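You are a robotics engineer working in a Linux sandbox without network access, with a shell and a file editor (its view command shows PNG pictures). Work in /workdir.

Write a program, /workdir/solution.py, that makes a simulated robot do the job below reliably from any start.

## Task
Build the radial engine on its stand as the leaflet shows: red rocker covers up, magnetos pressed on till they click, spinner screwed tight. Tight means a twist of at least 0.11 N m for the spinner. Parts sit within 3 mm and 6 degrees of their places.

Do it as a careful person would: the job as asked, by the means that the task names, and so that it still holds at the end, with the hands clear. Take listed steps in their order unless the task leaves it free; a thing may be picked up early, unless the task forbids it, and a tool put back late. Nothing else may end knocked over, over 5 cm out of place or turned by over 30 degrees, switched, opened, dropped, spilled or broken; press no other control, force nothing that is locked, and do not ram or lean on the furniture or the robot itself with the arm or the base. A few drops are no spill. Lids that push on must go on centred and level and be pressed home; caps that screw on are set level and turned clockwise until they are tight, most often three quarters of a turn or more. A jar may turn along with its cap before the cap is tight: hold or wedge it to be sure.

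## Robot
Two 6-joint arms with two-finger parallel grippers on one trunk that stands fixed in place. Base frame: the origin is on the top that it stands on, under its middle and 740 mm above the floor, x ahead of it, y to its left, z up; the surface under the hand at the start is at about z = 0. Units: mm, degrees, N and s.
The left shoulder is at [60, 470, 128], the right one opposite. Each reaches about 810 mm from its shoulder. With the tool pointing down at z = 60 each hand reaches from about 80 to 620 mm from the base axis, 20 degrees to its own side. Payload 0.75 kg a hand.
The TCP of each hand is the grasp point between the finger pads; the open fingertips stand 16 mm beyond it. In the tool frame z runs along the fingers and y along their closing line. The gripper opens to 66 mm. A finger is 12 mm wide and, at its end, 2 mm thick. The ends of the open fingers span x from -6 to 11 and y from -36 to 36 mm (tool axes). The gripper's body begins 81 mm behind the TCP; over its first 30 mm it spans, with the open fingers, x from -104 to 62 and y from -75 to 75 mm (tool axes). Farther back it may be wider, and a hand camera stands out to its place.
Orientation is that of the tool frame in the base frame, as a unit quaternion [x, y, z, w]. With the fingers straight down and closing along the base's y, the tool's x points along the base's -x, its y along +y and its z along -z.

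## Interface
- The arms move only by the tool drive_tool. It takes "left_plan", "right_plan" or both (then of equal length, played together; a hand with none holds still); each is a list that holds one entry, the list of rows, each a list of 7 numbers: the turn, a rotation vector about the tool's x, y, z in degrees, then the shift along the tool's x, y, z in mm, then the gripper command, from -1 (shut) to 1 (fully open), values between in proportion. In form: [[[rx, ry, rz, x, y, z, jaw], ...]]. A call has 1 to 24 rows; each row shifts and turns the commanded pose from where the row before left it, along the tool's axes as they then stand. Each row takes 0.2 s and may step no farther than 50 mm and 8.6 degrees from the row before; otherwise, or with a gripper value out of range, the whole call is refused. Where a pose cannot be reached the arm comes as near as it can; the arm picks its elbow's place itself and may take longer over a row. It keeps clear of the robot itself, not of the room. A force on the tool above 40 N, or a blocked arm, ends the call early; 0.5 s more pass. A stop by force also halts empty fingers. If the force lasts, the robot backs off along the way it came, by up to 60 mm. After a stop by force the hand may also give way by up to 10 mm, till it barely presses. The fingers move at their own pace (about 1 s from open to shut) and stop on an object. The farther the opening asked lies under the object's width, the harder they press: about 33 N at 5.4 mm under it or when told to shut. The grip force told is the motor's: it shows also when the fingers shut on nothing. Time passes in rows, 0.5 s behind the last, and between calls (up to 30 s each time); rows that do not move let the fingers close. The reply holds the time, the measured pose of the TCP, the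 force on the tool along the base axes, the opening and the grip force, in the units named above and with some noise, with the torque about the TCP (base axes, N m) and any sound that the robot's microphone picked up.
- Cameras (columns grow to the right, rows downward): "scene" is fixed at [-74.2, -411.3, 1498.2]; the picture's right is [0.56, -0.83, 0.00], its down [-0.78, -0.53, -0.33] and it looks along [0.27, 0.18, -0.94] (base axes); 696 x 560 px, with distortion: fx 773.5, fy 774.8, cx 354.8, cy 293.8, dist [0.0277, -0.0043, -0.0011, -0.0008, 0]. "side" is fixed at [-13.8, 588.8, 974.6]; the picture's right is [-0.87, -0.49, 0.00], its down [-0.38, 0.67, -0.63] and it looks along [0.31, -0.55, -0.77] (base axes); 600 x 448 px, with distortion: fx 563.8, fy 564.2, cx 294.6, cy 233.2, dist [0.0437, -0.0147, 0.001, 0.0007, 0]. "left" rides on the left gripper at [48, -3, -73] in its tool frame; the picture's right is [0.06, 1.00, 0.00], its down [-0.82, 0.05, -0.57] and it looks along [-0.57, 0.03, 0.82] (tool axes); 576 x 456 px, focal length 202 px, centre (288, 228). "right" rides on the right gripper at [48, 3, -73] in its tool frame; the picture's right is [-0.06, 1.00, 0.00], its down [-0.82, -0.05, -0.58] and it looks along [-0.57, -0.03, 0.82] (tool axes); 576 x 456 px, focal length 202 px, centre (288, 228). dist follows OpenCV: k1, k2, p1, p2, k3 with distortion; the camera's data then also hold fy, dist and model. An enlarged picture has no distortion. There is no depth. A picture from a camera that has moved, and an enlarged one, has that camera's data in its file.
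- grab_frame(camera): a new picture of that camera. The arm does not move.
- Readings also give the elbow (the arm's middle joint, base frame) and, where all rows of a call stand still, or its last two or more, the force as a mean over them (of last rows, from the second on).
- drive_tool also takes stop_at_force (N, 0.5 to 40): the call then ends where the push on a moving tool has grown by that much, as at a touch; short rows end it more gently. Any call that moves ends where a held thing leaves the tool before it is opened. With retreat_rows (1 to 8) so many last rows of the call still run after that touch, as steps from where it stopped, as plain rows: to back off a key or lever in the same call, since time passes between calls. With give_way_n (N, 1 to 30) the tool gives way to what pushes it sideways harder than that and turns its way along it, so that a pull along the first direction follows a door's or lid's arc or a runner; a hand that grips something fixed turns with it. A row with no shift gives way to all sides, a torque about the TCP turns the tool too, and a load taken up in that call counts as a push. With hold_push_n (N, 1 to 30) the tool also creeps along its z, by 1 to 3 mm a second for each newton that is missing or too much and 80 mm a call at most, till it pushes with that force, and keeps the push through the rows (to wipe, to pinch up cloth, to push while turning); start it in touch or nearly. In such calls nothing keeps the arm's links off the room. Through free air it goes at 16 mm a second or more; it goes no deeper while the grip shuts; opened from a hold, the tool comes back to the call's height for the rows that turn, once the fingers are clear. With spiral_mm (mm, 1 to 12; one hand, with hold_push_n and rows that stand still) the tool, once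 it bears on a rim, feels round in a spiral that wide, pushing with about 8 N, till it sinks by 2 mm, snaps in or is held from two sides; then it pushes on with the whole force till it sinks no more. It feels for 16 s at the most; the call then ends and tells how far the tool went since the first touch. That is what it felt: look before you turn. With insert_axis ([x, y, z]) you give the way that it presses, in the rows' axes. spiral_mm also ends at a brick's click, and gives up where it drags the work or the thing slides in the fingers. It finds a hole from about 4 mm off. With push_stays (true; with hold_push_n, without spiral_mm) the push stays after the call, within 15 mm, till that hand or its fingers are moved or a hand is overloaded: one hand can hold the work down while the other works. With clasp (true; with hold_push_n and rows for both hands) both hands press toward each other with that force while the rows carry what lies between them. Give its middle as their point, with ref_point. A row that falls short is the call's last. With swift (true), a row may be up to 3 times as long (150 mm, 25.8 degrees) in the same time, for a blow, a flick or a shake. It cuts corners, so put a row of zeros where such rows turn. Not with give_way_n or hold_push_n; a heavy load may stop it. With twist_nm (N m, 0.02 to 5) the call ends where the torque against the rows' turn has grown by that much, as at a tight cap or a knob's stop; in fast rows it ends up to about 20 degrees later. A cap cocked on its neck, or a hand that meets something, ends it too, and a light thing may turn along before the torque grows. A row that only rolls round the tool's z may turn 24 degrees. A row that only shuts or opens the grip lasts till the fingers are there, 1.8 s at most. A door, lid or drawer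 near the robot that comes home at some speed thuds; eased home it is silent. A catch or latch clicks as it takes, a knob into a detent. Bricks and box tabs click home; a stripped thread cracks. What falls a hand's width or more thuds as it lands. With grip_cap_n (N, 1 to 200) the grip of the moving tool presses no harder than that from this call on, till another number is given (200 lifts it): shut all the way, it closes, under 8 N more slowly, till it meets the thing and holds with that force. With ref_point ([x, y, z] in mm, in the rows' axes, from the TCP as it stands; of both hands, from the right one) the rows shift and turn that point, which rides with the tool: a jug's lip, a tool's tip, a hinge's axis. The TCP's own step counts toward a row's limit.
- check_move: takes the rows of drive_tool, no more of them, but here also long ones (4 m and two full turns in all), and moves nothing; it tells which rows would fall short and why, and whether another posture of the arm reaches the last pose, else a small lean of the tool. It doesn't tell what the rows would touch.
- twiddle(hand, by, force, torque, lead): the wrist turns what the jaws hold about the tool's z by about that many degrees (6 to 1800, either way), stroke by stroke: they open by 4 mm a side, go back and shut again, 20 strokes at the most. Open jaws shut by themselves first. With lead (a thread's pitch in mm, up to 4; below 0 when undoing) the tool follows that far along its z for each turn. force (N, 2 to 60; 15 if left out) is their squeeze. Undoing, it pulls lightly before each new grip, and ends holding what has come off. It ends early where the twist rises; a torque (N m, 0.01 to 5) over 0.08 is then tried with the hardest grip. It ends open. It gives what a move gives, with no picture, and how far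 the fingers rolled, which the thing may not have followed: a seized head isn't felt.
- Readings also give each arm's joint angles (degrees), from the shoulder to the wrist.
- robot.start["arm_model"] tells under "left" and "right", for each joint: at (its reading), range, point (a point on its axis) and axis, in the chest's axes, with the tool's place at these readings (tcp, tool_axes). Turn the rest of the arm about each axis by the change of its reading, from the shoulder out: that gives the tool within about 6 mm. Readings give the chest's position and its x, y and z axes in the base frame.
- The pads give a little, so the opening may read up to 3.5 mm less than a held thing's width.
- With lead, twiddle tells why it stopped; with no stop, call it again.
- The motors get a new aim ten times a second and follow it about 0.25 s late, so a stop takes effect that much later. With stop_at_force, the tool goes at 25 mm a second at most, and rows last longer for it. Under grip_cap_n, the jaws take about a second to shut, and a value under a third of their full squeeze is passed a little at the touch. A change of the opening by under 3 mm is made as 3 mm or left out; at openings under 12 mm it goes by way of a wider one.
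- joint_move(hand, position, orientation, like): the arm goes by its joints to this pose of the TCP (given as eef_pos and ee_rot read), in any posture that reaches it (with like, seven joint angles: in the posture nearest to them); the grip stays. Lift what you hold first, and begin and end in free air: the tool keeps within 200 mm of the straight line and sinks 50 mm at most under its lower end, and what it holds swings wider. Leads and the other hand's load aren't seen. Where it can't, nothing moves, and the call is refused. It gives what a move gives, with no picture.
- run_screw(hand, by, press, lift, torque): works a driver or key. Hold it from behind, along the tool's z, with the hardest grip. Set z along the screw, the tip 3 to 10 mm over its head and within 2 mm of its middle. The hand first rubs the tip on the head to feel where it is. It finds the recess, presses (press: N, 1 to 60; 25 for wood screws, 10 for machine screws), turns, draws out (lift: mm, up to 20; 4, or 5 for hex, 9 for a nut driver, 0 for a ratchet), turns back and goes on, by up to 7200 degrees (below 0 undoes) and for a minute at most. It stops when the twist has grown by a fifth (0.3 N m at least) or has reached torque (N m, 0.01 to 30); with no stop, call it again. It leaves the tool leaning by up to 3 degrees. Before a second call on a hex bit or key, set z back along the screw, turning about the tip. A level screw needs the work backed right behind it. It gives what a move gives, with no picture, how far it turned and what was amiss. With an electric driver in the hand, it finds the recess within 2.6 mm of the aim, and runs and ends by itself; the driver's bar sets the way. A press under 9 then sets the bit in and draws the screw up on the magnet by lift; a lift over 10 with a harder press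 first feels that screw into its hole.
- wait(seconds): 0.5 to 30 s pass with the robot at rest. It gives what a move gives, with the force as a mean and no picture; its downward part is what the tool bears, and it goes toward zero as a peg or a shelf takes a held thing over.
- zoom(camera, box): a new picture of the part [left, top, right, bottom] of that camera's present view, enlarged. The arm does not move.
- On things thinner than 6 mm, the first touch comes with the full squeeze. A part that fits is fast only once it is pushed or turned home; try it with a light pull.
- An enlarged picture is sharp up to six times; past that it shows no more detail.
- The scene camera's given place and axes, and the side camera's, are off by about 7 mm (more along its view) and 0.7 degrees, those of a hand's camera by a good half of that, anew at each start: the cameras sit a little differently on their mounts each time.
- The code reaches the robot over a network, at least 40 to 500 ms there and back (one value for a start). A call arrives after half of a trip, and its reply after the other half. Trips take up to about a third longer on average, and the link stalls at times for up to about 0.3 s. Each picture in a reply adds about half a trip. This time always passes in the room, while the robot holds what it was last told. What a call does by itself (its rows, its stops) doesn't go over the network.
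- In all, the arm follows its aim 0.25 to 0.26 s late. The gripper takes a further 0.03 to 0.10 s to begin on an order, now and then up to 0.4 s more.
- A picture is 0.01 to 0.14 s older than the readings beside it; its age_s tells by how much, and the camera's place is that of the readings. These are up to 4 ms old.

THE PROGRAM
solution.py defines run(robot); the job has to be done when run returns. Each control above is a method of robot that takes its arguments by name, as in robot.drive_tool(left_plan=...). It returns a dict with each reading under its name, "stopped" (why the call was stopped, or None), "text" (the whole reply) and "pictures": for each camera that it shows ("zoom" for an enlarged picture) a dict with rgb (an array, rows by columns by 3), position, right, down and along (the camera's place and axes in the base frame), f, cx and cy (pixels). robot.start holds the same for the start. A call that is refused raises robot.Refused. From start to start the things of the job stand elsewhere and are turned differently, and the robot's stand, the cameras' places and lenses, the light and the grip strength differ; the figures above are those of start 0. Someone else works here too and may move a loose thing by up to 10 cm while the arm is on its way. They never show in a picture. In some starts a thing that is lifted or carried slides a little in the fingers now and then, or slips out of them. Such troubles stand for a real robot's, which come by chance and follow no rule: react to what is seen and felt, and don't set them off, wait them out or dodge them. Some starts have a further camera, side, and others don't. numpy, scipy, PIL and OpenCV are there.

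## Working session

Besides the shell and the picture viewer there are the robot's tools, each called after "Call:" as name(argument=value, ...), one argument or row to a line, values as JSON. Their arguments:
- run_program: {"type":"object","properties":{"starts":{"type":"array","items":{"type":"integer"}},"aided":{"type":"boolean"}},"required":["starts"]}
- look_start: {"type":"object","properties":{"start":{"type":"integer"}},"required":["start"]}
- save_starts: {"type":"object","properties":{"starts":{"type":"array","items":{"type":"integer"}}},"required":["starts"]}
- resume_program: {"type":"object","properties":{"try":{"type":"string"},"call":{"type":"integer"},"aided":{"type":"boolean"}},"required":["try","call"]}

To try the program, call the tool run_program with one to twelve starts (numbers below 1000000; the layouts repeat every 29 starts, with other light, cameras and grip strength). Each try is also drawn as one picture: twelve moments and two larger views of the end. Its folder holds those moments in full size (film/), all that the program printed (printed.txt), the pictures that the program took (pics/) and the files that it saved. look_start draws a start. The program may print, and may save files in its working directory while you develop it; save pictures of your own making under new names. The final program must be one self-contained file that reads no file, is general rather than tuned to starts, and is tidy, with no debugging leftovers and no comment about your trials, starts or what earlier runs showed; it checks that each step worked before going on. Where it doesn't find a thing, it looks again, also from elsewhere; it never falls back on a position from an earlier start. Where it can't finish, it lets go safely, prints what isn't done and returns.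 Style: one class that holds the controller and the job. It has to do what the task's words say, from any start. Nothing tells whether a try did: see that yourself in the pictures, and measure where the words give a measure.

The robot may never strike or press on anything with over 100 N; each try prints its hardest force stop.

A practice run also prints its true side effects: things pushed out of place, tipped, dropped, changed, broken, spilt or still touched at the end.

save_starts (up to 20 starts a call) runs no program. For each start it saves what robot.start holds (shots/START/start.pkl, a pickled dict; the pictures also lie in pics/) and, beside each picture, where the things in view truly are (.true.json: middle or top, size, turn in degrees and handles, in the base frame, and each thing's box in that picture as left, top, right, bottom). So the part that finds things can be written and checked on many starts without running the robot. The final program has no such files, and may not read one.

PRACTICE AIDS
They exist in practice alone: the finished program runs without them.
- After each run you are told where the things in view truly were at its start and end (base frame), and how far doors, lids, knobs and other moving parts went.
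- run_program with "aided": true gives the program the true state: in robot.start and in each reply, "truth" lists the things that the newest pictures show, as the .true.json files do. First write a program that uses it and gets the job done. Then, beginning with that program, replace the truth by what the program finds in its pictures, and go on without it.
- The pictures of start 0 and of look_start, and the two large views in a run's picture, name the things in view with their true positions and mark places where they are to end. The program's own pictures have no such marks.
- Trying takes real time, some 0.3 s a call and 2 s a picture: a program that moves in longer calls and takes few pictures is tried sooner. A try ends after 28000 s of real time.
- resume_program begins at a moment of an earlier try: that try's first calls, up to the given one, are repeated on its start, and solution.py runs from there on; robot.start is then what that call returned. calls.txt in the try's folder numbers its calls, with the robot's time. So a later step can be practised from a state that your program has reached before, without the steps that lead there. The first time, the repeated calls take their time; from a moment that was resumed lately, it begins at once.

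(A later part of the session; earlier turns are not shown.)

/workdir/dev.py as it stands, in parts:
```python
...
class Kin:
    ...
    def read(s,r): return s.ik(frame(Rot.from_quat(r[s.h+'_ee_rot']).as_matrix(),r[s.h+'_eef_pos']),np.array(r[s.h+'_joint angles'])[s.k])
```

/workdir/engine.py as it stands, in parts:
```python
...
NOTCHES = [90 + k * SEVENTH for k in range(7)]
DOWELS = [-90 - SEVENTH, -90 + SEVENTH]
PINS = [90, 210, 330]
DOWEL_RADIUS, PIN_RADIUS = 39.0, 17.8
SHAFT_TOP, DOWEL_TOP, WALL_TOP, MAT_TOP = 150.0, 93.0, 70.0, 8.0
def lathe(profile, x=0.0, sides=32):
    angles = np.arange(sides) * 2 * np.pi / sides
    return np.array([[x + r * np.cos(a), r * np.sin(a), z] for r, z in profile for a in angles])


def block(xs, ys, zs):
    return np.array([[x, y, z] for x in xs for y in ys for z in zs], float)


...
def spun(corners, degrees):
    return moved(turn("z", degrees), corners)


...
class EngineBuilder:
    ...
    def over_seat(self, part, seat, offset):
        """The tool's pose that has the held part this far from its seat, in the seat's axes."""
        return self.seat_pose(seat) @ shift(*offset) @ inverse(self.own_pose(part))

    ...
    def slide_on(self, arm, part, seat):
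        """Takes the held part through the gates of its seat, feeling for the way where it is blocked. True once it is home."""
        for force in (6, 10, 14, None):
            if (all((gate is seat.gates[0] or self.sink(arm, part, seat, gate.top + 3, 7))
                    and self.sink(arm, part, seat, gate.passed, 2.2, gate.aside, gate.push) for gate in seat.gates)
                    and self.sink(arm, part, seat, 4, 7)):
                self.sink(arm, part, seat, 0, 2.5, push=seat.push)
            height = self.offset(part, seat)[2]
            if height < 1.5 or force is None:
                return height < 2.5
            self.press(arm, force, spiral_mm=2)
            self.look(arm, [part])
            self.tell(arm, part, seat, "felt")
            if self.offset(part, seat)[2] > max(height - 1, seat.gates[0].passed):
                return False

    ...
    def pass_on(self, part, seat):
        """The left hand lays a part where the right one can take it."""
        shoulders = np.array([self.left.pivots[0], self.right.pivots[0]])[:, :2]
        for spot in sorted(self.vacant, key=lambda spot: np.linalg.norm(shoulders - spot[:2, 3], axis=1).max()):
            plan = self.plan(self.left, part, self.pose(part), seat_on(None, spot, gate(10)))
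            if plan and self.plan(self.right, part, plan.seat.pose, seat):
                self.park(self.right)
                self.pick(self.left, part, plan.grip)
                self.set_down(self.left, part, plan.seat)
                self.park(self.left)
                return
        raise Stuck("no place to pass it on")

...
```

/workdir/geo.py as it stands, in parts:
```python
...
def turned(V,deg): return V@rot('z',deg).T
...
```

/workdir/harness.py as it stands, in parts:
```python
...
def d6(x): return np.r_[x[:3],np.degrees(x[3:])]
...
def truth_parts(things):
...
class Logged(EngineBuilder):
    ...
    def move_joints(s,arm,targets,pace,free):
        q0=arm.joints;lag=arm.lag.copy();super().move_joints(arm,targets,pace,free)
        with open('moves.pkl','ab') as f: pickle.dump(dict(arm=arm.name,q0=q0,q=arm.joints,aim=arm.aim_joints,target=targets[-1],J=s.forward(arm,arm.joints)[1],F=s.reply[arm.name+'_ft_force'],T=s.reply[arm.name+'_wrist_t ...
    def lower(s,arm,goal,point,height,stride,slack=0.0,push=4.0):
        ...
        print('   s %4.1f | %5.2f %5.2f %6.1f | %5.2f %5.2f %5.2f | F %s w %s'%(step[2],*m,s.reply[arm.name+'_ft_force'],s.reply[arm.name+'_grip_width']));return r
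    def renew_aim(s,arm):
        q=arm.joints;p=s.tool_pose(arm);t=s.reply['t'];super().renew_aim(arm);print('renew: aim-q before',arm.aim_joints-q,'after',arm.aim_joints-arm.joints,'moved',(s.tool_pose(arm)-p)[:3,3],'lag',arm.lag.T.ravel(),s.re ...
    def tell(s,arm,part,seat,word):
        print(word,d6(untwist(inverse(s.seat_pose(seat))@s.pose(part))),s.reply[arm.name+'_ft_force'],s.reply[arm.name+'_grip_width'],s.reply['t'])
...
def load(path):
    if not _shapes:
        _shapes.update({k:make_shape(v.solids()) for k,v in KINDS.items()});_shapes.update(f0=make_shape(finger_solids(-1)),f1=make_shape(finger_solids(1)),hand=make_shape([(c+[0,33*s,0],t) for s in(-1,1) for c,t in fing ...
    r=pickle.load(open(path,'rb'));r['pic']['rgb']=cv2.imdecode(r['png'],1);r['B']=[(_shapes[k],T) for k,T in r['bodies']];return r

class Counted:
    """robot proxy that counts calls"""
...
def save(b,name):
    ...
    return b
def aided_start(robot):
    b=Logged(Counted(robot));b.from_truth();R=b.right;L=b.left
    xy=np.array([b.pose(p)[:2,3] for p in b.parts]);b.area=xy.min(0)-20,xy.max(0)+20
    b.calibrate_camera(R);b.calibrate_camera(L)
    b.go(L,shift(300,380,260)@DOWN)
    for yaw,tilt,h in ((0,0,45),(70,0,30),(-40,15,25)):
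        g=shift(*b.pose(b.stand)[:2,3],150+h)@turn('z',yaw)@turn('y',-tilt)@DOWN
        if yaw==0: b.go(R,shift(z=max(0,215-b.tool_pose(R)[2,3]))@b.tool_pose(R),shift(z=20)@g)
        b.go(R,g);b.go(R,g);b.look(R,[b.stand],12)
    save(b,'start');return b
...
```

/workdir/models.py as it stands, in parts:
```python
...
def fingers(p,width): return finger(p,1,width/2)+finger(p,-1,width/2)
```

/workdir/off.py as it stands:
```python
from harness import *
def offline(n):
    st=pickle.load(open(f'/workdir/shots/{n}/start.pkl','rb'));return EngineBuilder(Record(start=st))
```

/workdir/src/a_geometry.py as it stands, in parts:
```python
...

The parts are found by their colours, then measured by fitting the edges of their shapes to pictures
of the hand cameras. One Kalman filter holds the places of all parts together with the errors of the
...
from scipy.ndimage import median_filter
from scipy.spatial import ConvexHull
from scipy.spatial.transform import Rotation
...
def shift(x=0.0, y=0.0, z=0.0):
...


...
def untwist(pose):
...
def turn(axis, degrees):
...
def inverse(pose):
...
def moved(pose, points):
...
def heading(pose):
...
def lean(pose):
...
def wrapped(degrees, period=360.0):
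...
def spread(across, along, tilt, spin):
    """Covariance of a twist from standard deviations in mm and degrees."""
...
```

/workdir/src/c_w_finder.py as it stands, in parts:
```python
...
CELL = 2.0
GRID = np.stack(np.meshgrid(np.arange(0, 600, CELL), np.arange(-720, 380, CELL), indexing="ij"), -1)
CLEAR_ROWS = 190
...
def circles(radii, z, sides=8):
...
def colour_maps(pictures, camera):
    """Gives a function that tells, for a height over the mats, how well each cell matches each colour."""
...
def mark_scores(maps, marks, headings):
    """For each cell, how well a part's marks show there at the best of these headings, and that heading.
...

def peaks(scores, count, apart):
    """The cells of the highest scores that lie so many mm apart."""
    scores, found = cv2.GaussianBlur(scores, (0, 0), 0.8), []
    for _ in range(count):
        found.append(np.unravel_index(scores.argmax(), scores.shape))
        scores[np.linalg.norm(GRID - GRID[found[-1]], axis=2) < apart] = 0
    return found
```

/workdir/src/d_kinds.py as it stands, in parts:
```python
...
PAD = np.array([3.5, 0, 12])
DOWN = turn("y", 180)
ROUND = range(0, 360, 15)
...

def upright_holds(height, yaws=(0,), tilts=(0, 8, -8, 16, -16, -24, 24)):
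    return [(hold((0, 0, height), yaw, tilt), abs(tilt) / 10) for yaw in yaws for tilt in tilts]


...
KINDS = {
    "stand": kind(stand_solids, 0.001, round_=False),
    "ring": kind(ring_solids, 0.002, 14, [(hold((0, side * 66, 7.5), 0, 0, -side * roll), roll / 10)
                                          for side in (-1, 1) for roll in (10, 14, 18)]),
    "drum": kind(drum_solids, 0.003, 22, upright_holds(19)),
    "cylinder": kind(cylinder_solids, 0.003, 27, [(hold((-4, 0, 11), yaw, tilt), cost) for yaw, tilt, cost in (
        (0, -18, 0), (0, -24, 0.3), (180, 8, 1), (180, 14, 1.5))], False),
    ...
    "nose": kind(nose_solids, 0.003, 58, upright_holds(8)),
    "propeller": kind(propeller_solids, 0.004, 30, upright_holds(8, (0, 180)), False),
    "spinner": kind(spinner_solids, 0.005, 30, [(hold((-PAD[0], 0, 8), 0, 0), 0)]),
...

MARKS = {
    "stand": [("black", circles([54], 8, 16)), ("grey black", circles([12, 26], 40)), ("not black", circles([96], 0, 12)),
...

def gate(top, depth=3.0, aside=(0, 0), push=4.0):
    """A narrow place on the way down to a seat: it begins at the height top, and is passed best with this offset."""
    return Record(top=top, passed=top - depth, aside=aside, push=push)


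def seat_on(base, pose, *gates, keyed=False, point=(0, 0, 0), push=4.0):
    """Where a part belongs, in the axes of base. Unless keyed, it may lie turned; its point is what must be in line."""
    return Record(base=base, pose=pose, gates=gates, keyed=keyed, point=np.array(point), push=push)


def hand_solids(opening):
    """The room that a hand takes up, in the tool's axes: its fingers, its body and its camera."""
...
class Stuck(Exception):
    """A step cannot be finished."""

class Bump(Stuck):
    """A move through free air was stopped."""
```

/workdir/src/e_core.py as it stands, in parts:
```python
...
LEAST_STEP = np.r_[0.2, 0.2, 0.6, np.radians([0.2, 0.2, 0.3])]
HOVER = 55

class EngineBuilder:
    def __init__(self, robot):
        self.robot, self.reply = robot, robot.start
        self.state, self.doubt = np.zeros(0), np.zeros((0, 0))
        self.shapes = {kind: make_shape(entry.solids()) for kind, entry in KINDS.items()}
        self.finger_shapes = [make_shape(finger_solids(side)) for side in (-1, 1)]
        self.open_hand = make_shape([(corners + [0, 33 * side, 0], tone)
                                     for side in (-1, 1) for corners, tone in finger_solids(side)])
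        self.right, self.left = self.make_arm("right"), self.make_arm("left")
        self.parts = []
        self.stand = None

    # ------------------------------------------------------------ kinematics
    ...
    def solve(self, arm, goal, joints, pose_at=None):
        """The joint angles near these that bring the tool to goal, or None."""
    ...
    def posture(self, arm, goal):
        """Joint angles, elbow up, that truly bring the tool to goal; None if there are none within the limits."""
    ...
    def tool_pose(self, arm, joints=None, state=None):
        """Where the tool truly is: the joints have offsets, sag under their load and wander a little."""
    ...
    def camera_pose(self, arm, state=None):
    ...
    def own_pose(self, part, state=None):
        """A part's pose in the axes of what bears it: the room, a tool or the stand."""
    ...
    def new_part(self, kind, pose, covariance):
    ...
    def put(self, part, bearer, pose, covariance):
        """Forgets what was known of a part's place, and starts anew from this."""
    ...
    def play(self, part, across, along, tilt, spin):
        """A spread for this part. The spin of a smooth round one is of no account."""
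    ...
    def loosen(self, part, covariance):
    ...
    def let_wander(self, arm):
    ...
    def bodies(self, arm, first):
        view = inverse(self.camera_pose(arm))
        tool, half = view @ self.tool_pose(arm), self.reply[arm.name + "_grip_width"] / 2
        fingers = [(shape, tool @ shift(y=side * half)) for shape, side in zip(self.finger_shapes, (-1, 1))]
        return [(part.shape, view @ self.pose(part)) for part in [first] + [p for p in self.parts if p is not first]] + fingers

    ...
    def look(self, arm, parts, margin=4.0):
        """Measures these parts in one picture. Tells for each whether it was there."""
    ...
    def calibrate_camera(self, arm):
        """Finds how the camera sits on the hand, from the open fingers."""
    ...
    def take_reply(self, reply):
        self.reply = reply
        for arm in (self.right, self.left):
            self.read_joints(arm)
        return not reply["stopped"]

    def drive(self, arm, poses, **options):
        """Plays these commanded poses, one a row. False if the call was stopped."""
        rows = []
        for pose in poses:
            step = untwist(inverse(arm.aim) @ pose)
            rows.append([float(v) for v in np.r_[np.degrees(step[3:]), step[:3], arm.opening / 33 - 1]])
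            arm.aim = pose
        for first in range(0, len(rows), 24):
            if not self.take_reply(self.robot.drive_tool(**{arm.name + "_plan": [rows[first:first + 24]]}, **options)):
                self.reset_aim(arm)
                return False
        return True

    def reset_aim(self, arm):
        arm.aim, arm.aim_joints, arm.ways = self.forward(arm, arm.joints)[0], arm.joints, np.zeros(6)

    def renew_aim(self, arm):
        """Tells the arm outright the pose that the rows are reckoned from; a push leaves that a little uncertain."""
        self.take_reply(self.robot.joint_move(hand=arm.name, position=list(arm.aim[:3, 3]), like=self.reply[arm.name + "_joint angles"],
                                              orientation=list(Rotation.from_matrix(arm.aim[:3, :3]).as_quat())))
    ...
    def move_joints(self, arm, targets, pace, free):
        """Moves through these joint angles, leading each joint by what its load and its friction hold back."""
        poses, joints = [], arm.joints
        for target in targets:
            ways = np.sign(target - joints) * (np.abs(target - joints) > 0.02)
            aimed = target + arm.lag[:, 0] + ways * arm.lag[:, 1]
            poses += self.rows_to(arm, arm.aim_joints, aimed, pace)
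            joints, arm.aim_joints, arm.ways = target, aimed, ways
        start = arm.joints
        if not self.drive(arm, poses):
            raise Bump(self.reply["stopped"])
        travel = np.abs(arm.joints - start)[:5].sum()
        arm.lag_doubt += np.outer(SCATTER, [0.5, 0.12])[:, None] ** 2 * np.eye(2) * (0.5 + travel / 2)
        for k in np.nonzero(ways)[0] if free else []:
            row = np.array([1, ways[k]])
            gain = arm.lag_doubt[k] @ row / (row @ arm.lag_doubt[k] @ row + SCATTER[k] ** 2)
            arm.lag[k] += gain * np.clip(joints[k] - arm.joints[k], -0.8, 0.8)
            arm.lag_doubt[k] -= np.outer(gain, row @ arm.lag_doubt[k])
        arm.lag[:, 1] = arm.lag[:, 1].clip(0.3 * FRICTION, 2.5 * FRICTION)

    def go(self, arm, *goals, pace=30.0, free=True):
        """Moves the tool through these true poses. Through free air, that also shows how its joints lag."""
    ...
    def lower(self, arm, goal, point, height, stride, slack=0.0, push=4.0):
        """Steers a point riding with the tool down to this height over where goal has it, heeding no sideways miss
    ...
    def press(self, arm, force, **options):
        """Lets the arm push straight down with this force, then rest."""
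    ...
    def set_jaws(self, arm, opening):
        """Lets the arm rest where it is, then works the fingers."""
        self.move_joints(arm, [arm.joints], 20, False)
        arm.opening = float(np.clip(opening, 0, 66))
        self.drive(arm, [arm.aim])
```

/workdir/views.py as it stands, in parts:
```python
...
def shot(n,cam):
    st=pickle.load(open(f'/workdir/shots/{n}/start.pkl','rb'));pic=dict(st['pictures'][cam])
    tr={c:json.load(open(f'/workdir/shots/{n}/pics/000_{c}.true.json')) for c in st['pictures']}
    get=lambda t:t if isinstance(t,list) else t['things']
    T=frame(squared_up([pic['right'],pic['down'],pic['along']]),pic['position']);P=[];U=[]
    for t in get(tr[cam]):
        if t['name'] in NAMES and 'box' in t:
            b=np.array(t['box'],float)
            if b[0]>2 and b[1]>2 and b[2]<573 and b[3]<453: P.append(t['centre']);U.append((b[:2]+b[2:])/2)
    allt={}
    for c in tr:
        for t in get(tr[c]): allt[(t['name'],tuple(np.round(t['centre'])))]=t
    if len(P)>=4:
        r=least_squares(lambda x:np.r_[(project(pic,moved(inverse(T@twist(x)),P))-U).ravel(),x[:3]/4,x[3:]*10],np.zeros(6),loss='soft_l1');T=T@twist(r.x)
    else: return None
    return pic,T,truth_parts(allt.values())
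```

```bash
cd /workdir && python3 - <<'EOF'
p='src/d_kinds.py';s=open(p).read()
a=s.index('MARKS = {');b=s.index('def gate(')
s=s[:a]+'''# How each kind shows from above. The kinds are sought in this order, the plainest last.
MARKS = {
    "stand": [("black", circles([54], 8, 16)), ("grey black", circles([12, 26], 40)), ("not black", circles([96], 0, 12)),
              ("gold brown", block([-16, -8, 0, 8, 16], [-50], [8]))],
    "ring": [("brown", circles([66], 12, 24)), ("not brown", circles([52, 80], 12, 12))],
    "drum": [("gold", circles([14, 18], 8)), ("ground silver", circles([34], 8))],
    "cylinder": [("red", block([18, 22, 26], [-7.5, 7.5], [28])), ("black", block([-22, -16, -10, -4], [-9, 9], [20])),
                 ("not red black", block([-20, 0, 20], [-24, 24], [12])), ("not red", block([-20, -10, 0, 40], [-7.5, 7.5], [28]))],
    "propeller": [("brown", block(range(-84, 85, 8), [0], [12])), ("not brown", block(range(-80, 81, 20), [-24, 24], [12])),
                  ("gold", block([-106, -102, 102, 106], [0], [8]))],
    "nose": [("blue", circles([12, 20], 16)), ("not blue", circles([42], 12)), ("ground silver", circles([46], 8))],
    "cover": [("grey", circles([12, 24, 32], 12)), ("ground silver", circles([58], 8, 12)),
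              ("grey silver", np.vstack([spun(block([41, 45], [-4, 4], [8]), a) for a in DOWELS])),
              ("not grey", np.vstack([spun(block([44], [-4, 4], [8]), a) for a in NOTCHES]))],
    "spinner": [("red", circles([3, 7, 10], 16)), ("ground silver", circles([28], 12))],
    "sun": [("gold", circles([4, 7], 12)), ("not gold", circles([20], 12)), ("ground", circles([24], 12))],
    "magneto": [("black", circles([2, 5], 16)), ("ground", circles([26], 12))],
    "planet": [("silver grey", circles([2, 5], 8)), ("ground", circles([17, 22], 8))],
}
COUNTS = {"cylinder": 7, "magneto": 2, "planet": 3}


'''+s[b:]
s=s.replace("tilts=(0, 8, -8, 16, -16, -24, 24)","tilts=(0, 8, -8, 16, -16, -24, 24, -32)")
s=s.replace('kind(stand_solids, 0.001, round_=False)','kind(stand_solids, 0.001, round_=False, least_score=0.12)')
s=s.replace('''def seat_on(base, pose, *gates, keyed=False, point=(0, 0, 0), push=4.0):
    """Where a part belongs, in the axes of base. Unless keyed, it may lie turned; its point is what must be in line."""
    return Record(base=base, pose=pose, gates=gates, keyed=keyed, point=np.array(point), push=push)''','''def seat_on(base, pose, *gates, spins=ROUND, point=(0, 0, 0), push=4.0):
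    """Where a part belongs, in the axes of base, and by what angles it may lie turned. Its point must be in line."""
    return Record(base=base, pose=pose, gates=gates, spins=spins, point=np.array(point), push=push)''')
s=s.replace('''class Bump(Stuck):
    """A move through free air was stopped."""''','''class Lost(Stuck):
    """A part is not where it was thought to be."""''')
open(p,'w').write(s)

p='src/e_core.py';s=open(p).read()
s=s.replace('''        self.parts = []
        self.stand = None
''','''        self.parts, self.stand, self.area = [], None, None
        self.vacant, self.mirages, self.clicked = [], [], False
''')
s=s.replace('''        self.reply = reply
        for arm in''','''        self.reply = reply
        self.clicked |= any(word in str(reply.get("heard")) for word in ("snap", "click"))
        for arm in''')
s=s.replace('''                self.reset_aim(arm)
                return False
        return True
''','''                self.reset_aim(arm)
                self.check_grip(arm)
                return False
        self.check_grip(arm)
        return True

    def check_grip(self, arm):
        if arm.held and self.reply[arm.name + "_grip_width"] < arm.held.traits.width / 2:
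            raise Lost(f"the {arm.held.kind} slipped out of the fingers")
''')
s=s.replace('''raise Bump(self.reply["stopped"])''','''raise Stuck("a move was cut short: " + self.reply["stopped"])''')
s=s.replace('''        arm.opening = float(np.clip(opening, 0, 66))
''','''        arm.opening, arm.held = float(np.clip(opening, 0, 66)), None
''')
s=s.replace('''"""Lets the arm rest where it is, then works the fingers."""''','''"""Lets the arm rest where it is, then works the fingers, which then hold nothing that is known."""''')
open(p,'w').write(s)
EOF
cat > src/f_plan.py <<'EOF'


    # ------------------------------------------------------------ choosing a hold

    def obstacles(self, place, without):
        """Points on the other parts and on the robot's own feet and trunk, near a place."""
        foot = lathe([(105, 10)] + [(70, z) for z in range(30, 200, 15)])
        points = np.vstack([moved(self.pose(part), part.shape.cloud) for part in self.parts if part is not without]
                           + [foot + [*arm.pivots[0][:2], 0] for arm in (self.left, self.right)]
                           + [lathe([(30, z) for z in range(0, 300, 15)])])
        return points[np.hypot(*(points[:, :2] - place[:2, 3]).T) < 230]

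    def hand_cost(self, tool, solids, points):
        """Grows as the hand comes near other things or stands out beyond the place of work; infinite where it would hit."""
        local, gap = moved(inverse(tool), points), 12.0
        for corners, faces in solids:
            near = local[((local > corners.min(0) - gap) & (local < corners.max(0) + gap)).all(1)]
            if len(near):
                gap = min(gap, (near @ faces[:, :3].T + faces[:, 3]).max(1).min())
        x, y, z = moved(tool, np.vstack([corners for corners, _ in solids])).T
        beyond = np.array([(x - z / 2).max() - self.area.front, self.area.right - y.min()]).clip(0)
        return np.inf if gap < 0.5 else 5 / (gap + 0.5) + ((beyond / 10) ** 2).sum()

    def reaches(self, arm, tool, headroom):
        return all(self.posture(arm, shift(z=height) @ tool) is not None for height in (0, headroom))

    def best_spin(self, arm, place, grip, spins, solids, points, headroom):
        """The cost and the angle of the best way to turn a hold about the upright axis of a place."""
        tools = {spin: place @ turn("z", spin) @ grip for spin in spins}
        for cost, spin in sorted((self.hand_cost(tool, solids, points), spin) for spin, tool in tools.items()):
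            if cost < np.inf and self.reaches(arm, tools[spin], headroom):
                return cost, spin
        return np.inf, 0

    def plan(self, arm, part, here, seat):
        """The best hold to take a part with from here and bring it to a seat, and the seat turned to suit; or None."""
        there, best = self.seat_pose(seat), None
        ends = [(place, spins, [(c, ConvexHull(c).equations) for c in hand_solids(min(66, part.traits.width + spare))],
                 self.obstacles(place, part), headroom)
                for place, spins, spare, headroom in ((here, ROUND if part.traits.round else [0], 14, HOVER),
                                                      (there, seat.spins, 7, seat.gates[0].top + 22))]
        for grip, cost in part.traits.holds:
            (taking, spin), (setting, seat_spin) = (self.best_spin(arm, end[0], grip, *end[1:]) for end in ends)
            if cost + taking + setting < (best.cost if best else np.inf):
                best = Record(cost=cost + taking + setting, grip=turn("z", spin) @ grip,
                              seat=Record(**{**vars(seat), "pose": seat.pose @ turn("z", seat_spin - spin)}))
        return best

    def seat_pose(self, seat):
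        return seat.pose if seat.base is None else self.pose(seat.base) @ seat.pose

    # ------------------------------------------------------------ travelling

    def hang(self, arm, tool):
        """How far the fingers, or what they hold, reach below the TCP."""
        points = moved(self.own_pose(arm.held), arm.held.shape.corners) if arm.held else np.zeros((0, 3))
        return -(np.vstack([points, block([-6, 11], [-36, 36], [16])]) @ tool[2, :3]).min()

    def aloft(self, arm, tool, level):
        """A pose over this one that clears the level; drawn toward the shoulder where the arm needs that."""
        raised = shift(z=max(0, level + self.hang(arm, tool) - tool[2, 3])) @ tool
        inward = np.r_[arm.pivots[0][:2] - tool[:2, 3], 0]
        for distance in range(0, 200, 15):
            pose = shift(*inward / np.linalg.norm(inward) * distance) @ raised
            if self.posture(arm, pose) is not None:
                return pose
        raise Stuck("a way is out of reach")

    def travel(self, arm, goal):
        """Takes the tool to goal, over the engine if that is near the way."""
        start = self.tool_pose(arm)
        way = np.linspace(start[:2, 3], goal[:2, 3], 30)
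        level = 60 if self.stand and np.hypot(*(way - self.pose(self.stand)[:2, 3]).T).min() > 230 else SHAFT_TOP + 25
        self.go(arm, self.aloft(arm, start, level), self.aloft(arm, goal, level), goal)

    def park(self, arm):
        self.travel(arm, shift(290, -420 * arm.side, 260) @ DOWN)

    # ------------------------------------------------------------ searching

    def overview(self, arm, x, y, yaw):
        """Brings a hand's camera high over a place, or as near as it can come, and maps the colours below."""
        tool = self.aloft(arm, shift(x, y, 400) @ turn("z", yaw) @ turn("y", 3) @ DOWN @ shift(-48, 0, 73), 0)
        if arm is self.left:
            self.park(self.right)
        self.travel(arm, tool)
        self.let_wander(arm)
        width = self.robot.start["pictures"][arm.name]["rgb"].shape[1]
        pictures = [self.robot.zoom(camera=arm.name, box=[left, 0, left + width // 2, CLEAR_ROWS])["pictures"]["zoom"]
                    for left in (0, width // 2)]
        maps = colour_maps(pictures, self.camera_pose(arm))
        if arm is self.left:
            self.park(arm)
        return maps

    def free_cells(self, kind):
        """The cells where another part of this kind could lie: not on known things, nor where one was sought in vain."""
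        taken = np.zeros(GRID.shape[:2], np.uint8)
        for part in self.parts:
            cells = np.round((moved(self.pose(part), part.shape.cloud)[:, :2] - GRID[0, 0]) / CELL).astype(int)
            taken[tuple(cells.clip(0, np.array(taken.shape) - 1).T)] = 1
        free = cv2.distanceTransform(1 - taken, cv2.DIST_L2, 3) * CELL > 12
        discs = [(arm.pivots[0], 125) for arm in (self.left, self.right)] + [(at, 12) for sought, at in self.mirages if sought == kind]
        for centre, radius in discs + ([(self.pose(self.stand)[:, 3], 90)] if self.stand else []):
            free &= np.linalg.norm(GRID - centre[:2], axis=2) > radius
        return free & (GRID[..., 0] < 520)

    def search(self, wanted, views, near, radius, height=(MAT_TOP, 0.3)):
        """Looks from these places for so many parts of each kind round near, lying at this height, give or take."""
        maps = [self.overview(*view) for view in views]
        weight = 1 / (1 + (np.linalg.norm(GRID - near, axis=2) / radius) ** 6)
        found = []
        for kind in filter(wanted.get, MARKS):
            headings = [0] if KINDS[kind].round else range(0, 180, 4) if kind == "propeller" else range(0, 360, 8)
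            scores, angles = np.array([mark_scores(view, MARKS[kind], headings) for view in maps]).transpose(1, 0, 2, 3)
            best = cv2.GaussianBlur(scores.max(0), (0, 0), 0.8) * weight
            for _ in range(wanted[kind]):
                left = best * self.free_cells(kind)
                i, j = np.unravel_index(left.argmax(), left.shape)
                if left[i, j] > 0.15:
                    pose = shift(*GRID[i, j], height[0]) @ turn("z", angles[scores[:, i, j].argmax(), i, j])
                    found.append(self.new_part(kind, pose, np.zeros((6, 6))))
                    self.loosen(found[-1], self.play(found[-1], 5, height[1], height[1] / 2, 8))
        return found

    def find_stand(self):
        """Finds the stand, and looks at it from several sides to learn the errors of the right arm."""
        arm = self.right
        for x, y in ((300, -220), (380, -260), (230, -200), (300, -400)):
            for stand in self.search({"stand": 1}, [(arm, x, y, 0)], (x, y), 400, (0, 0.3)):
                self.loosen(stand, spread(30, 0, 0, 8))
                self.stand = stand
                if self.look(arm, [stand], 25)[0] and all(self.look_at_stand(*view) for view in ((0, 0, 45), (70, 0, 30), (-40, 15, 25))):
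                    return
                self.parts, self.stand = [], None
        raise Stuck("the stand is not to be found")

    def look_at_stand(self, yaw, tilt, clearance):
        above = shift(*self.pose(self.stand)[:2, 3], SHAFT_TOP + clearance + 16) @ turn("z", yaw) @ turn("y", -tilt) @ DOWN
        self.go(self.right, self.aloft(self.right, above, 0))
        return self.look(self.right, [self.stand], 12)[0]

    def find_parts(self):
        x, y = self.pose(self.stand)[:2, 3]
        views = [(self.right, x + ahead, y + aside, 0) for ahead, aside in ((-110, 100), (20, 60), (20, -240), (-110, -240))]
        self.search({kind: COUNTS.get(kind, 1) for kind in MARKS if kind != "stand"}, views, (x, y), 520)
        places = np.array([self.pose(part)[:2, 3] for part in self.parts])
        self.area = Record(front=places[:, 0].max() + 25, right=min(places[:, 1].min() - 15, self.right.pivots[0][1] - 125))

    def loose_part(self, kind, last_place):
        """The nearest part of this kind that is still to be fitted. If none is known, it is sought, more widely each time."""
        (x, y), right, left = last_place, self.right, self.left
        for views, radius in (([(right, x, y, 0)], 160), ([(right, x + 60, y, 90), (right, x - 80, y, 0)], 300),
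                              ([(right, 240, -100, 0), (right, 380, -280, 0), (right, 300, -460, 0), (left, 300, 150, 0)], 700), (None, 0)):
            known = [part for part in self.parts if part.kind == kind and part.bearer is None]
            if known:
                return min(known, key=lambda part: np.linalg.norm(self.pose(part)[:2, 3] - right.pivots[0][:2]))
            if views:
                self.search({kind: 1}, views, last_place, radius, (MAT_TOP / 2, 4))
        raise Stuck(f"no {kind} is to be found")
EOF
cat > src/g_job.py <<'EOF'

    # ------------------------------------------------------------ taking and setting down

    def pick(self, arm, part, grip):
        arm.opening = min(66, part.traits.width + 14)
        self.travel(arm, shift(z=HOVER) @ self.pose(part) @ grip)
        for height, margin in ((HOVER, 14), (22, 4)):
            if height < HOVER:
                self.go(arm, shift(z=height) @ self.pose(part) @ grip, pace=15)
            if not self.look(arm, [part], margin)[0]:
                raise Lost(f"the {part.kind} is not where it was")
        self.lower(arm, self.pose(part) @ grip, PAD, 0, 6)
        self.set_jaws(arm, 0)
        if abs(self.reply[arm.name + "_grip_width"] - part.traits.width + 1) > 4:
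            raise Lost(f"the fingers did not take the {part.kind} well")
        place = self.pose(part)
        self.put(part, arm, inverse(self.tool_pose(arm)) @ place, self.play(part, 1, 0.7, 1.5, 2))
        arm.held = part
        self.go(arm, shift(z=25) @ self.tool_pose(arm), pace=10)
        self.look(arm, [part])
        if part.kind == "cylinder" and abs(place[2, 3] - MAT_TOP) < 2:
            self.vacant.append(shift(*place[:2, 3], MAT_TOP))

    def over_seat(self, part, seat, offset):
        """The tool's pose that has the held part this far from its seat, in the seat's axes."""
        return self.seat_pose(seat) @ shift(*offset) @ inverse(self.own_pose(part))

    def offset(self, part, seat):
        return moved(inverse(self.seat_pose(seat)) @ self.pose(part), seat.point) - seat.point

    def set_down(self, arm, part, seat):
        self.travel(arm, self.over_seat(part, seat, (0, 0, 20)))
        self.look(arm, [part])
        self.lower(arm, self.over_seat(part, seat, (0, 0, 0)), self.own_pose(part)[:3, 3], -8, 3, push=3)
        pose = self.pose(part)
        self.set_jaws(arm, part.traits.width + 14)
        self.put(part, None, shift(*pose[:2, 3], seat.pose[2, 3]) @ turn("z", heading(pose)), self.play(part, 5, 0.3, 0.2, 4))
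        self.go(arm, shift(z=HOVER) @ self.tool_pose(arm), pace=12, free=False)

    def has_room(self, part, pose):
        return KDTree(self.obstacles(pose, part)).query(moved(pose, part.shape.cloud))[0].min() > 10

    def pass_on(self, part, seat):
        """The left hand lays a part where the right one can take it."""
        shoulders = np.array([self.left.pivots[0], self.right.pivots[0]])[:, :2]
        for spot in sorted(self.vacant, key=lambda spot: np.linalg.norm(shoulders - spot[:2, 3], axis=1).max()):
            plan = self.plan(self.left, part, self.pose(part), seat_on(None, spot, gate(10)))
            if plan and self.has_room(part, plan.seat.pose) and self.plan(self.right, part, plan.seat.pose, seat):
                self.park(self.right)
                self.pick(self.left, part, plan.grip)
                self.set_down(self.left, part, plan.seat)
                self.park(self.left)
                return
        raise Stuck(f"the {part.kind} is out of reach")

    # ------------------------------------------------------------ fitting a part to the engine

    def look_at_engine(self, arm):
        """Measures the stand, and the topmost of the large parts on its shaft."""
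        self.loosen(self.stand, spread(0.4, 0.01, 0.01, 0.25))
        fitted = {part.kind: part for part in self.parts if part.bearer is self.stand}
        topmost = [fitted[kind] for kind in ("propeller", "nose", "cover") if kind in fitted][:1]
        return any(self.look(arm, [self.stand] + topmost))

    def sink(self, arm, part, seat, height, stride, aside=None, push=4.0):
        """Lowers the held part to a height over its seat; it may find its own way unless an offset is given."""
        goal = self.over_seat(part, seat, (*(aside or (0, 0)), 0))
        return self.lower(arm, goal, moved(self.own_pose(part), seat.point), height, stride, 0 if aside else 0.5, push)

    def slide_on(self, arm, part, seat):
        """Takes the held part through the gates of its seat, feeling for the way where it is blocked. True once it is home."""
        for _ in range(4):
            if (all((gate is seat.gates[0] or self.sink(arm, part, seat, gate.top + 3, 7))
                    and self.sink(arm, part, seat, gate.passed, 2.2, gate.aside, gate.push) for gate in seat.gates)
                    and self.sink(arm, part, seat, 4, 5)):
                self.sink(arm, part, seat, -0.3, 2.5, push=seat.push)
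            height = self.offset(part, seat)[2]
            if height < 1.5 or self.clicked:
                return True
            self.press(arm, 5, spiral_mm=2)
            self.look(arm, [part])
            if self.offset(part, seat)[2] > height - 1:
                break
        return self.offset(part, seat)[2] < 2.2

    def insert(self, arm, part, seat):
        first = seat.gates[0]
        self.travel(arm, self.over_seat(part, seat, (*first.aside, first.top + 20)))
        for _ in range(4):
            self.go(arm, self.over_seat(part, seat, (*first.aside, first.top + 12)), pace=5)
            self.loosen(part, self.play(part, 0.3, 0.3, 0.5, 0.5))
            self.look(arm, [part])
            self.look_at_engine(arm)
            self.clicked = False
            if self.slide_on(arm, part, seat):
                return
            self.go(arm, shift(z=first.top + 20 - self.offset(part, seat)[2]) @ self.tool_pose(arm), pace=5, free=False)
            self.renew_aim(arm)
        raise Stuck(f"the {part.kind} does not go on")

    def press_till_click(self, arm):
        for force in (15, 24, 30):
            if not self.clicked:
                self.press(arm, force)
        if not self.clicked:
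            raise Stuck("the magneto does not click")

    def release(self, arm, part, seat):
        """Lets go of a part on its seat. True if it is then seen to sit there."""
        self.set_jaws(arm, part.traits.width + 7)
        self.put(part, self.stand, inverse(self.pose(self.stand)) @ self.seat_pose(seat), self.play(part, 0.5, 1, 1, 2))
        self.go(arm, shift(z=20) @ self.tool_pose(arm), pace=8, free=False)
        self.renew_aim(arm)
        self.look_at_engine(arm)
        seen = self.look(arm, [part])[0]
        error = inverse(self.seat_pose(seat)) @ self.pose(part)
        return seen and np.linalg.norm(self.offset(part, seat)) < 2.5 and lean(error) < 5

    # ------------------------------------------------------------ the spinner

    def wind(self, arm):
        """Rolls the wrist clockwise, slowly where the twist rises, as far as it goes. True once the spinner is tight."""
        careful, strained = 0, 0
        while arm.joints[5] < 150 or (careful and arm.joints[5] < 168):
            poses = [arm.aim @ turn("z", angle) for angle in ((2.5,) if careful else (8, 16, 24))]
            ran = self.drive(arm, poses, **({} if careful else {"twist_nm": 0.1}))
            arm.aim_joints = self.solve(arm, arm.aim, arm.joints)
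            self.twists.append(self.reply[arm.name + "_wrist_torque"][2])
            rise = self.twists[-1] - np.median(self.twists)
            strained = strained + 1 if rise > TIGHT else 0
            if strained >= 3 or (strained == 2 and rise > 2 * TIGHT):
                return True
            careful = 8 if not ran or rise > TIGHT / 2 else max(0, careful - 1)
        return False

    def screw_on(self, arm, part, seat):
        """Turns the spinner, which stands on its thread, stroke by stroke till it is tight."""
        self.twists = []
        for _ in range(7):
            self.release(arm, part, seat)
            arm.opening = part.traits.width + 14
            self.move_joints(arm, [np.r_[arm.joints[:5], -165]], 20, True)
            self.look_at_engine(arm)
            centre = self.seat_pose(seat)[:3, 3] + [0, 0, 0.5]
            self.lower(arm, shift(*centre) @ turn("z", heading(self.tool_pose(arm)) + 180) @ part.traits.holds[0][0], PAD, 0, 4)
            self.set_jaws(arm, 0)
            if self.wind(arm):
                self.release(arm, part, seat)
                return
        raise Stuck("the spinner does not come tight")

    # ------------------------------------------------------------ the job

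    def steps(self):
        """The leaflet: each kind of part with its seat."""
        def on_shaft(height, *gates, hollow=0, spins=ROUND):
            top = SHAFT_TOP - height - hollow
            return seat_on(stand, shift(z=height), gate(top, min(18, top - 3)), *gates, spins=spins)

        stand = self.stand
        yield "ring", seat_on(stand, shift(z=34.2), gate(7))
        yield "drum", on_shaft(46)
        for angle in NOTCHES:
            yield "cylinder", seat_on(stand, turn("z", angle) @ shift(58, 0, 48), gate(20, 1.3, (1.4, 0)), gate(15.8, 3.5, (-0.6, 0), 6),
                                      spins=[0], point=(-22, 0, 6))
        yield "cover", on_shaft(69.3, gate(15, 4, None, 6), spins=[0])
        cover = next(part for part in self.parts if part.kind == "cover" and part.bearer is stand)
        for angle in DOWELS:
            yield "magneto", seat_on(stand, turn("z", angle) @ shift(DOWEL_RADIUS, 0, 81), gate(12), push=12)
        for angle in PINS:
            yield "planet", seat_on(cover, turn("z", angle) @ shift(PIN_RADIUS, 0, 19), gate(12))
        yield "sun", on_shaft(88, gate(12, aside=None))
        yield "nose", on_shaft(88, gate(12, aside=None), hollow=23.7)
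        yield "propeller", on_shaft(120, spins=(0, 180))
        yield "spinner", seat_on(stand, shift(z=140.5), gate(9.5, 5))

    def fit(self, part, seat):
        arm = self.right
        plan = self.plan(arm, part, self.pose(part), seat)
        if plan is None:
            self.pass_on(part, seat)
            plan = self.plan(arm, part, self.pose(part), seat)
        self.pick(arm, part, plan.grip)
        self.insert(arm, part, plan.seat)
        if part.kind == "magneto":
            self.press_till_click(arm)
        if part.kind == "spinner":
            self.screw_on(arm, part, plan.seat)
        elif not self.release(arm, part, plan.seat) and part.kind != "magneto":
            self.put(part, None, self.pose(part), self.play(part, 1, 1, 1, 2))
            raise Stuck(f"the {part.kind} does not sit well")

    def do_step(self, kind, seat):
        place = self.pose(self.stand)[:2, 3]
        for attempt in range(5):
            part = self.loose_part(kind, place)
            try:
                return self.fit(part, seat)
            except Lost as trouble:
                print(trouble)
                place = self.pose(part)[:2, 3]
                self.parts = [other for other in self.parts if other is not part]
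                for arm in (self.right, self.left):
                    if arm.held or arm.opening == 0:
                        self.set_jaws(arm, part.traits.width + 14)
                self.park(self.left)
        raise Stuck(f"the {kind} could not be fitted")

    def prepare(self):
        for arm in (self.right, self.left):
            self.calibrate_camera(arm)
        self.park(self.left)
        self.find_stand()
        self.find_parts()
EOF
sed -i 's/^from scipy.spatial import ConvexHull/from scipy.spatial import ConvexHull, KDTree/' src/a_geometry.py
sed -i 's/^HOVER = 55/HOVER = 55\nTIGHT = 0.13/' src/e_core.py
python3 - <<'EOF'
p='/workdir/src/c_w_finder.py';s=open(p).read()
s=s[:s.index('\n\ndef peaks(')]
open(p,'w').write(s)
p='/workdir/harness.py';s=open(p).read()
a=s.index('def aided_start(')
s=s[:a]+'''def begin(robot):
    b=Logged(Counted(robot));b.prepare();save(b,'start');return b
def do_steps(b,which):
    for i,(k,seat) in enumerate(b.steps()):
        if i in which: print('STEP',i,k);b.do_step(k,seat);save(b,str(i))
        if i>=max(which): break
'''
s=s.replace("    def tell(s,arm","""    def search(s,wanted,views,near,radius,*a):
        r=super().search(wanted,views,near,radius,*a);print('FOUND',[(p.kind,*s.pose(p)[:2,3].round().astype(int).tolist(),round(heading(s.pose(p)))) for p in r]);return r
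    def overview(s,arm,x,y,yaw):
        real=E.colour_maps
        def spy(pics,cam):
            pickle.dump(([dict(f=p['f'],cx=p['cx'],cy=p['cy'],png=cv2.imencode('.png',p['rgb'])[1]) for p in pics],cam),open('view_%04d.pkl'%s.robot.n,'wb'));return real(pics,cam)
        E.colour_maps=spy
        try: return super().overview(arm,x,y,yaw)
        finally: E.colour_maps=real
    def pick(s,arm,part,grip):
        tool=s.pose(part)@grip;print('PICK',arm.name,part.kind,s.pose(part)[:3,3].round(),'tool z',tool[:3,2].round(2),'yaw %.0f'%wrapped(heading(tool)+180))
        super().pick(arm,part,grip);print('in hand',d6(untwist(inverse(s.own_pose(part))@inverse(grip))),s.reply[arm.name+'_grip_width'],s.reply[arm.name+'_finger_force'])
    def slide_on(s,arm,part,seat):
        r=super().slide_on(arm,part,seat);s.tell(arm,part,seat,'slid %s'%r);return r
    def release(s,arm,part,seat):
        r=super().release(arm,part,seat);s.tell(arm,part,seat,'left %s'%r);return r
    def wind(s,arm):
        n=len(s.twists);r=super().wind(arm);print('wind',r,s.twists[n:],arm.joints[5]);return r
    def tell(s,arm""")
a=s.index("    def renew_aim(s,arm)");b=s.index("    def search(s,")
s=s[:a]+s[b:]
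open(p,'w').write(s)
EOF
./mk.sh; cat > pl.py <<'EOF'
from off import *
for n in eval(sys.argv[1]):
    b=offline(n);things={}
    for c in b.reply['pictures']:
        for t in json.load(open(f'shots/{n}/pics/000_{c}.true.json'))['things']: things[(t['name'],tuple(t['centre']))]=t
    for k,T in truth_parts(things.values()):
        p=b.new_part(k,T,np.eye(6)*1e-6)
        if k=='stand': b.stand=p
    places=np.array([b.pose(p)[:2,3] for p in b.parts]);b.area=Record(front=places[:,0].max()+25,right=min(places[:,1].min()-15,-595))
    out=[];t0=time.time()
    try:
      for k,seat in b.steps():
        loose=[p for p in b.parts if p.kind==k and p.bearer is None]
        if not loose:
            out.append(k[:3]+'?')
            if k=='cover': break
            continue
        part=min(loose,key=lambda p:np.linalg.norm(b.pose(p)[:2,3]-[60,-470]));plan=b.plan(b.right,part,b.pose(part),seat);tag=''
        if plan is None:
            b.park=b.pick=lambda *a:None;b.set_down=lambda arm,part,seat:b.put(part,None,seat.pose,np.eye(6)*1e-6)
            b.pass_on(part,seat);plan=b.plan(b.right,part,b.pose(part),seat);tag='L'
        tool=b.pose(part)@plan.grip;pts=moved(tool,np.vstack(hand_solids(30)))
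        if k=='cylinder': b.vacant.append(shift(*b.pose(part)[:2,3],8))
        out.append('%s%s %.0f/%.0f%s'%(k[:3],tag,plan.cost,np.degrees(np.arccos(-tool[2,2])),' y%.0f'%pts[:,1].min() if pts[:,1].min()<-603 else ''))
        b.put(part,b.stand,inverse(b.pose(b.stand))@b.seat_pose(plan.seat),np.eye(6)*1e-6)
    except Stuck as e: out.append('STUCK '+str(e))
    print(n,'row %.0f'%places[:,1].min(),' '.join(out))
EOF
python3 pl.py "range(0,29,2)" > /tmp/a.txt & python3 pl.py "range(1,29,2)" > /tmp/b.txt; wait; cat /tmp/a.txt /tmp/b.txt | sed 's/cyl [0-4]\/18 //g'
```

```text
0 row -560 rin 2/14 dru 2/0 cyl 2/8 cyl 3/8 cyl 3/8 cov 1/0 mag 3/24 mag 3/24 pla 5/24 pla 5/24 pla 6/24 sun 5/24 nos 4/24 proL 2/0 spi 1/0
2 row -563 rin 2/14 dru 2/0 cyl 3/8 cyl 3/8 cov 1/0 mag 4/24 mag 3/24 pla 5/24 pla 4/16 pla 4/16 sun 4/8 y-603 nos 3/16 proL 2/0 spi 1/0
4 row -551 rin 2/14 dru 2/0 cyl 2/8 cyl 2/8 STUCK the cylinder is out of reach
6 row -555 rin 2/14 dru 2/0 cyl 2/8 cyl 3/8 cyl 3/8 cyl 3/8 cyl 3/14 cov 1/0 mag 2/8 mag 2/8 pla 3/8 pla 4/16 pla 4/16 sun 5/24 nos 3/16 proL 2/0 spi 1/0
8 row -561 rin 2/14 dru 2/0 cyl 2/8 cyl 2/8 cyl 3/8 cyl 42/24 cov 1/0 mag 3/24 mag 3/24 pla 6/24 pla 5/24 pla 6/24 sun 5/24 nos 5/32 proL 2/0 spi 1/0
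10 row -533 rin 2/14 dru 2/0 cyl 3/8 cyl 2/24 cov 1/0 mag 1/0 mag 1/0 pla 3/0 pla 3/0 y-605 pla 3/8 sun 4/8 nos 5/32 proL 2/0 spi 1/0
12 row -534 rin 2/14 dru 2/0 cyl 4/8 cyl 66/18 cov 1/0 mag 3/8 y-604 mag 2/8 pla 3/8 pla 3/8 pla 3/8 sun 3/8 nos 4/24 proL 2/0 spi 1/0
14 row -578 rin 2/14 dru 2/0 cyl 41/18 cyl 3/14 cyl 48/18 cov 1/0 mag 4/32 mag 4/32 pla 7/32 pla 7/32 pla 7/32 sun 6/32 nos 4/24 proL 2/0 spi 1/0
16 row -551 rin 2/14 dru 2/0 cyl 2/8 cyl 5/24 cyl 3/8 cyl 3/8 cyl 3/8 cov 1/0 mag 3/24 mag 3/16 pla 4/16 pla 3/8 pla 3/8 sun 3/0 nos 3/16 proL 2/0 spi 1/0
18 row -528 rin 2/14 dru 2/0 cyl 3/8 cyl 3/8 cov 1/0 mag 1/0 mag 1/0 pla 2/0 pla 2/0 pla 3/0 y-604 sun 3/8 nos 4/24 proL 2/0 spi 1/0
20 row -542 rin 2/14 dru 2/0 cyl 2/8 cyl 3/8 cyl 4/8 cov 1/0 mag 3/16 mag 2/8 pla 3/0 pla 2/0 pla 2/0 sun 3/0 nos 4/24 proL 2/0 spi 1/0
22 row -572 rin 2/14 dru 2/0 cyl 2/8 cyl 3/8 cyl 3/8 cyl 2/8 cov 1/0 mag 4/32 mag 4/32 pla 7/24 y-604 pla 6/24 y-604 pla 6/24 sun 6/32 nos 3/16 proL 2/0 spi 1/0
24 row -501 rin 2/14 dru 2/0 cov 1/0 mag 1/0 mag 1/0 pla 2/0 pla 2/0 pla 2/0 sun 3/0 nos 5/32 proL 2/0 spi 1/0
26 row -557 rin 2/14 dru 2/0 cyl 2/8 cyl 3/8 cyl 3/14 cyl 58/24 cov 1/0 mag 3/8 y-604 mag 3/16 pla 4/16 pla 5/16 pla 5/16 y-605 sun 5/24 nos 5/32 proL 2/0 spi 1/0
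28 row -501 rin 2/14 dru 2/0 cyl 2/8 cyl 3/8 cyl 3/14 cov 1/0 mag 2/8 mag 1/0 pla 2/0 pla 2/0 pla 2/0 sun 3/0 nos 5/32 proL 2/0 spi 1/0
1 row -577 rin 2/14 dru 2/0 cyl 3/8 cyl 2/8 cyl 3/8 cyl 2/8 cov 1/0 mag 4/24 mag 4/32 pla 7/24 y-605 pla 7/32 pla 7/32 sun 6/32 nos 3/16 proL 2/0 spi 1/0
3 row -556 rin 2/14 dru 2/0 cyl 2/8 cyl 3/14 cov 1/0 mag 2/8 mag 3/16 pla 4/16 pla 4/16 pla 5/16 y-603 sun 5/24 nos 4/24 proL 2/0 spi 1/0
5 row -511 rin 2/14 dru 2/0 cyl 2/8 cyl 2/8 cyl 3/8 cyl 2/24 cov 1/0 mag 1/0 mag 1/0 pla 2/0 pla 2/0 pla 2/0 sun 3/0 nos 2/8 proL 2/0 spi 1/0
7 row -540 rin 2/14 dru 2/0 cyl 2/8 cyl 34/18 cyl 3/8 cylL 1/18 cyl 5/24 cov 1/0 mag 2/8 mag 2/8 pla 4/8 pla 4/8 y-604 pla 4/8 y-605 sun 4/16 nos 4/24 proL 2/0 spi 1/0
9 row -538 rin 2/14 dru 2/0 cyl 2/8 cyl 3/8 cylL 1/18 cylL 1/18 cyl 2/24 cov 1/0 mag 2/8 mag 2/8 pla 3/8 pla 3/8 pla 3/8 sun 4/16 nos 5/32 proL 2/0 spi 1/0
11 row -577 rin 2/14 dru 2/0 cyl 2/8 cyl 2/8 cyl 3/8 cov 1/0 mag 4/32 mag 4/32 pla 6/24 y-604 pla 6/24 pla 6/24 sun 5/24 nos 3/16 proL 2/0 spi 1/0
13 row -547 rin 2/14 dru 2/0 cyl 3/8 cov 1/0 mag 3/16 mag 2/8 pla 2/0 pla 2/0 pla 2/0 sun 3/0 nos 5/32 proL 2/0 spi 1/0
15 row -587 rin 2/14 dru 2/0 cyl 2/8 cyl 3/8 cyl 3/8 cov 1/0 mag 4/32 y-606 mag 4/32 pla 5/24 y-608 pla 5/24 pla 5/16 y-609 sun 4/16 nos 2/8 proL 2/0 spi 1/0
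17 row -585 rin 2/14 dru 2/0 cyl 2/8 cyl 3/14 cov 1/0 mag 4/24 mag 3/24 pla 5/24 y-606 pla 7/24 y-611 pla 7/32 sun 7/32 y-605 nos 4/24 pro 4/16 spi 2/0 y-608
19 row -482 rin 2/14 dru 2/0 cyl 2/8 cylL 1/18 cyl 3/8 STUCK the cylinder is out of reach
21 row -567 rin 2/14 dru 2/0 cyl 2/8 cyl 3/8 cov 1/0 mag 4/24 mag 4/24 pla 5/24 pla 5/24 pla 5/16 y-605 sun 5/16 nos 2/8 proL 2/0 spi 1/0
23 row -549 rin 2/14 dru 2/0 cyl 2/8 cyl 3/8 cyl 3/14 cyl 3/14 cyl 14/24 cov 1/0 mag 3/16 mag 3/16 pla 4/16 pla 4/16 pla 4/16 sun 4/16 nos 5/32 proL 2/0 spi 1/0
25 row -545 rin 2/14 dru 2/0 cyl 3/8 cyl 3/8 cov 1/0 mag 3/16 mag 3/16 pla 4/16 pla 4/8 y-605 pla 4/8 y-604 sun 4/8 nos 4/24 proL 2/0 spi 1/0
27 row -520 rin 2/14 dru 2/0 cyl 6/8 cyl 2/8 cyl 3/8 cylL 1/18 cylL 1/18 cyl 80/18 cov 1/0 mag 2/8 mag 1/0 pla 2/0 pla 2/0 pla 2/0 sun 3/0 nos 4/24 proL 2/0 spi 1/0
```

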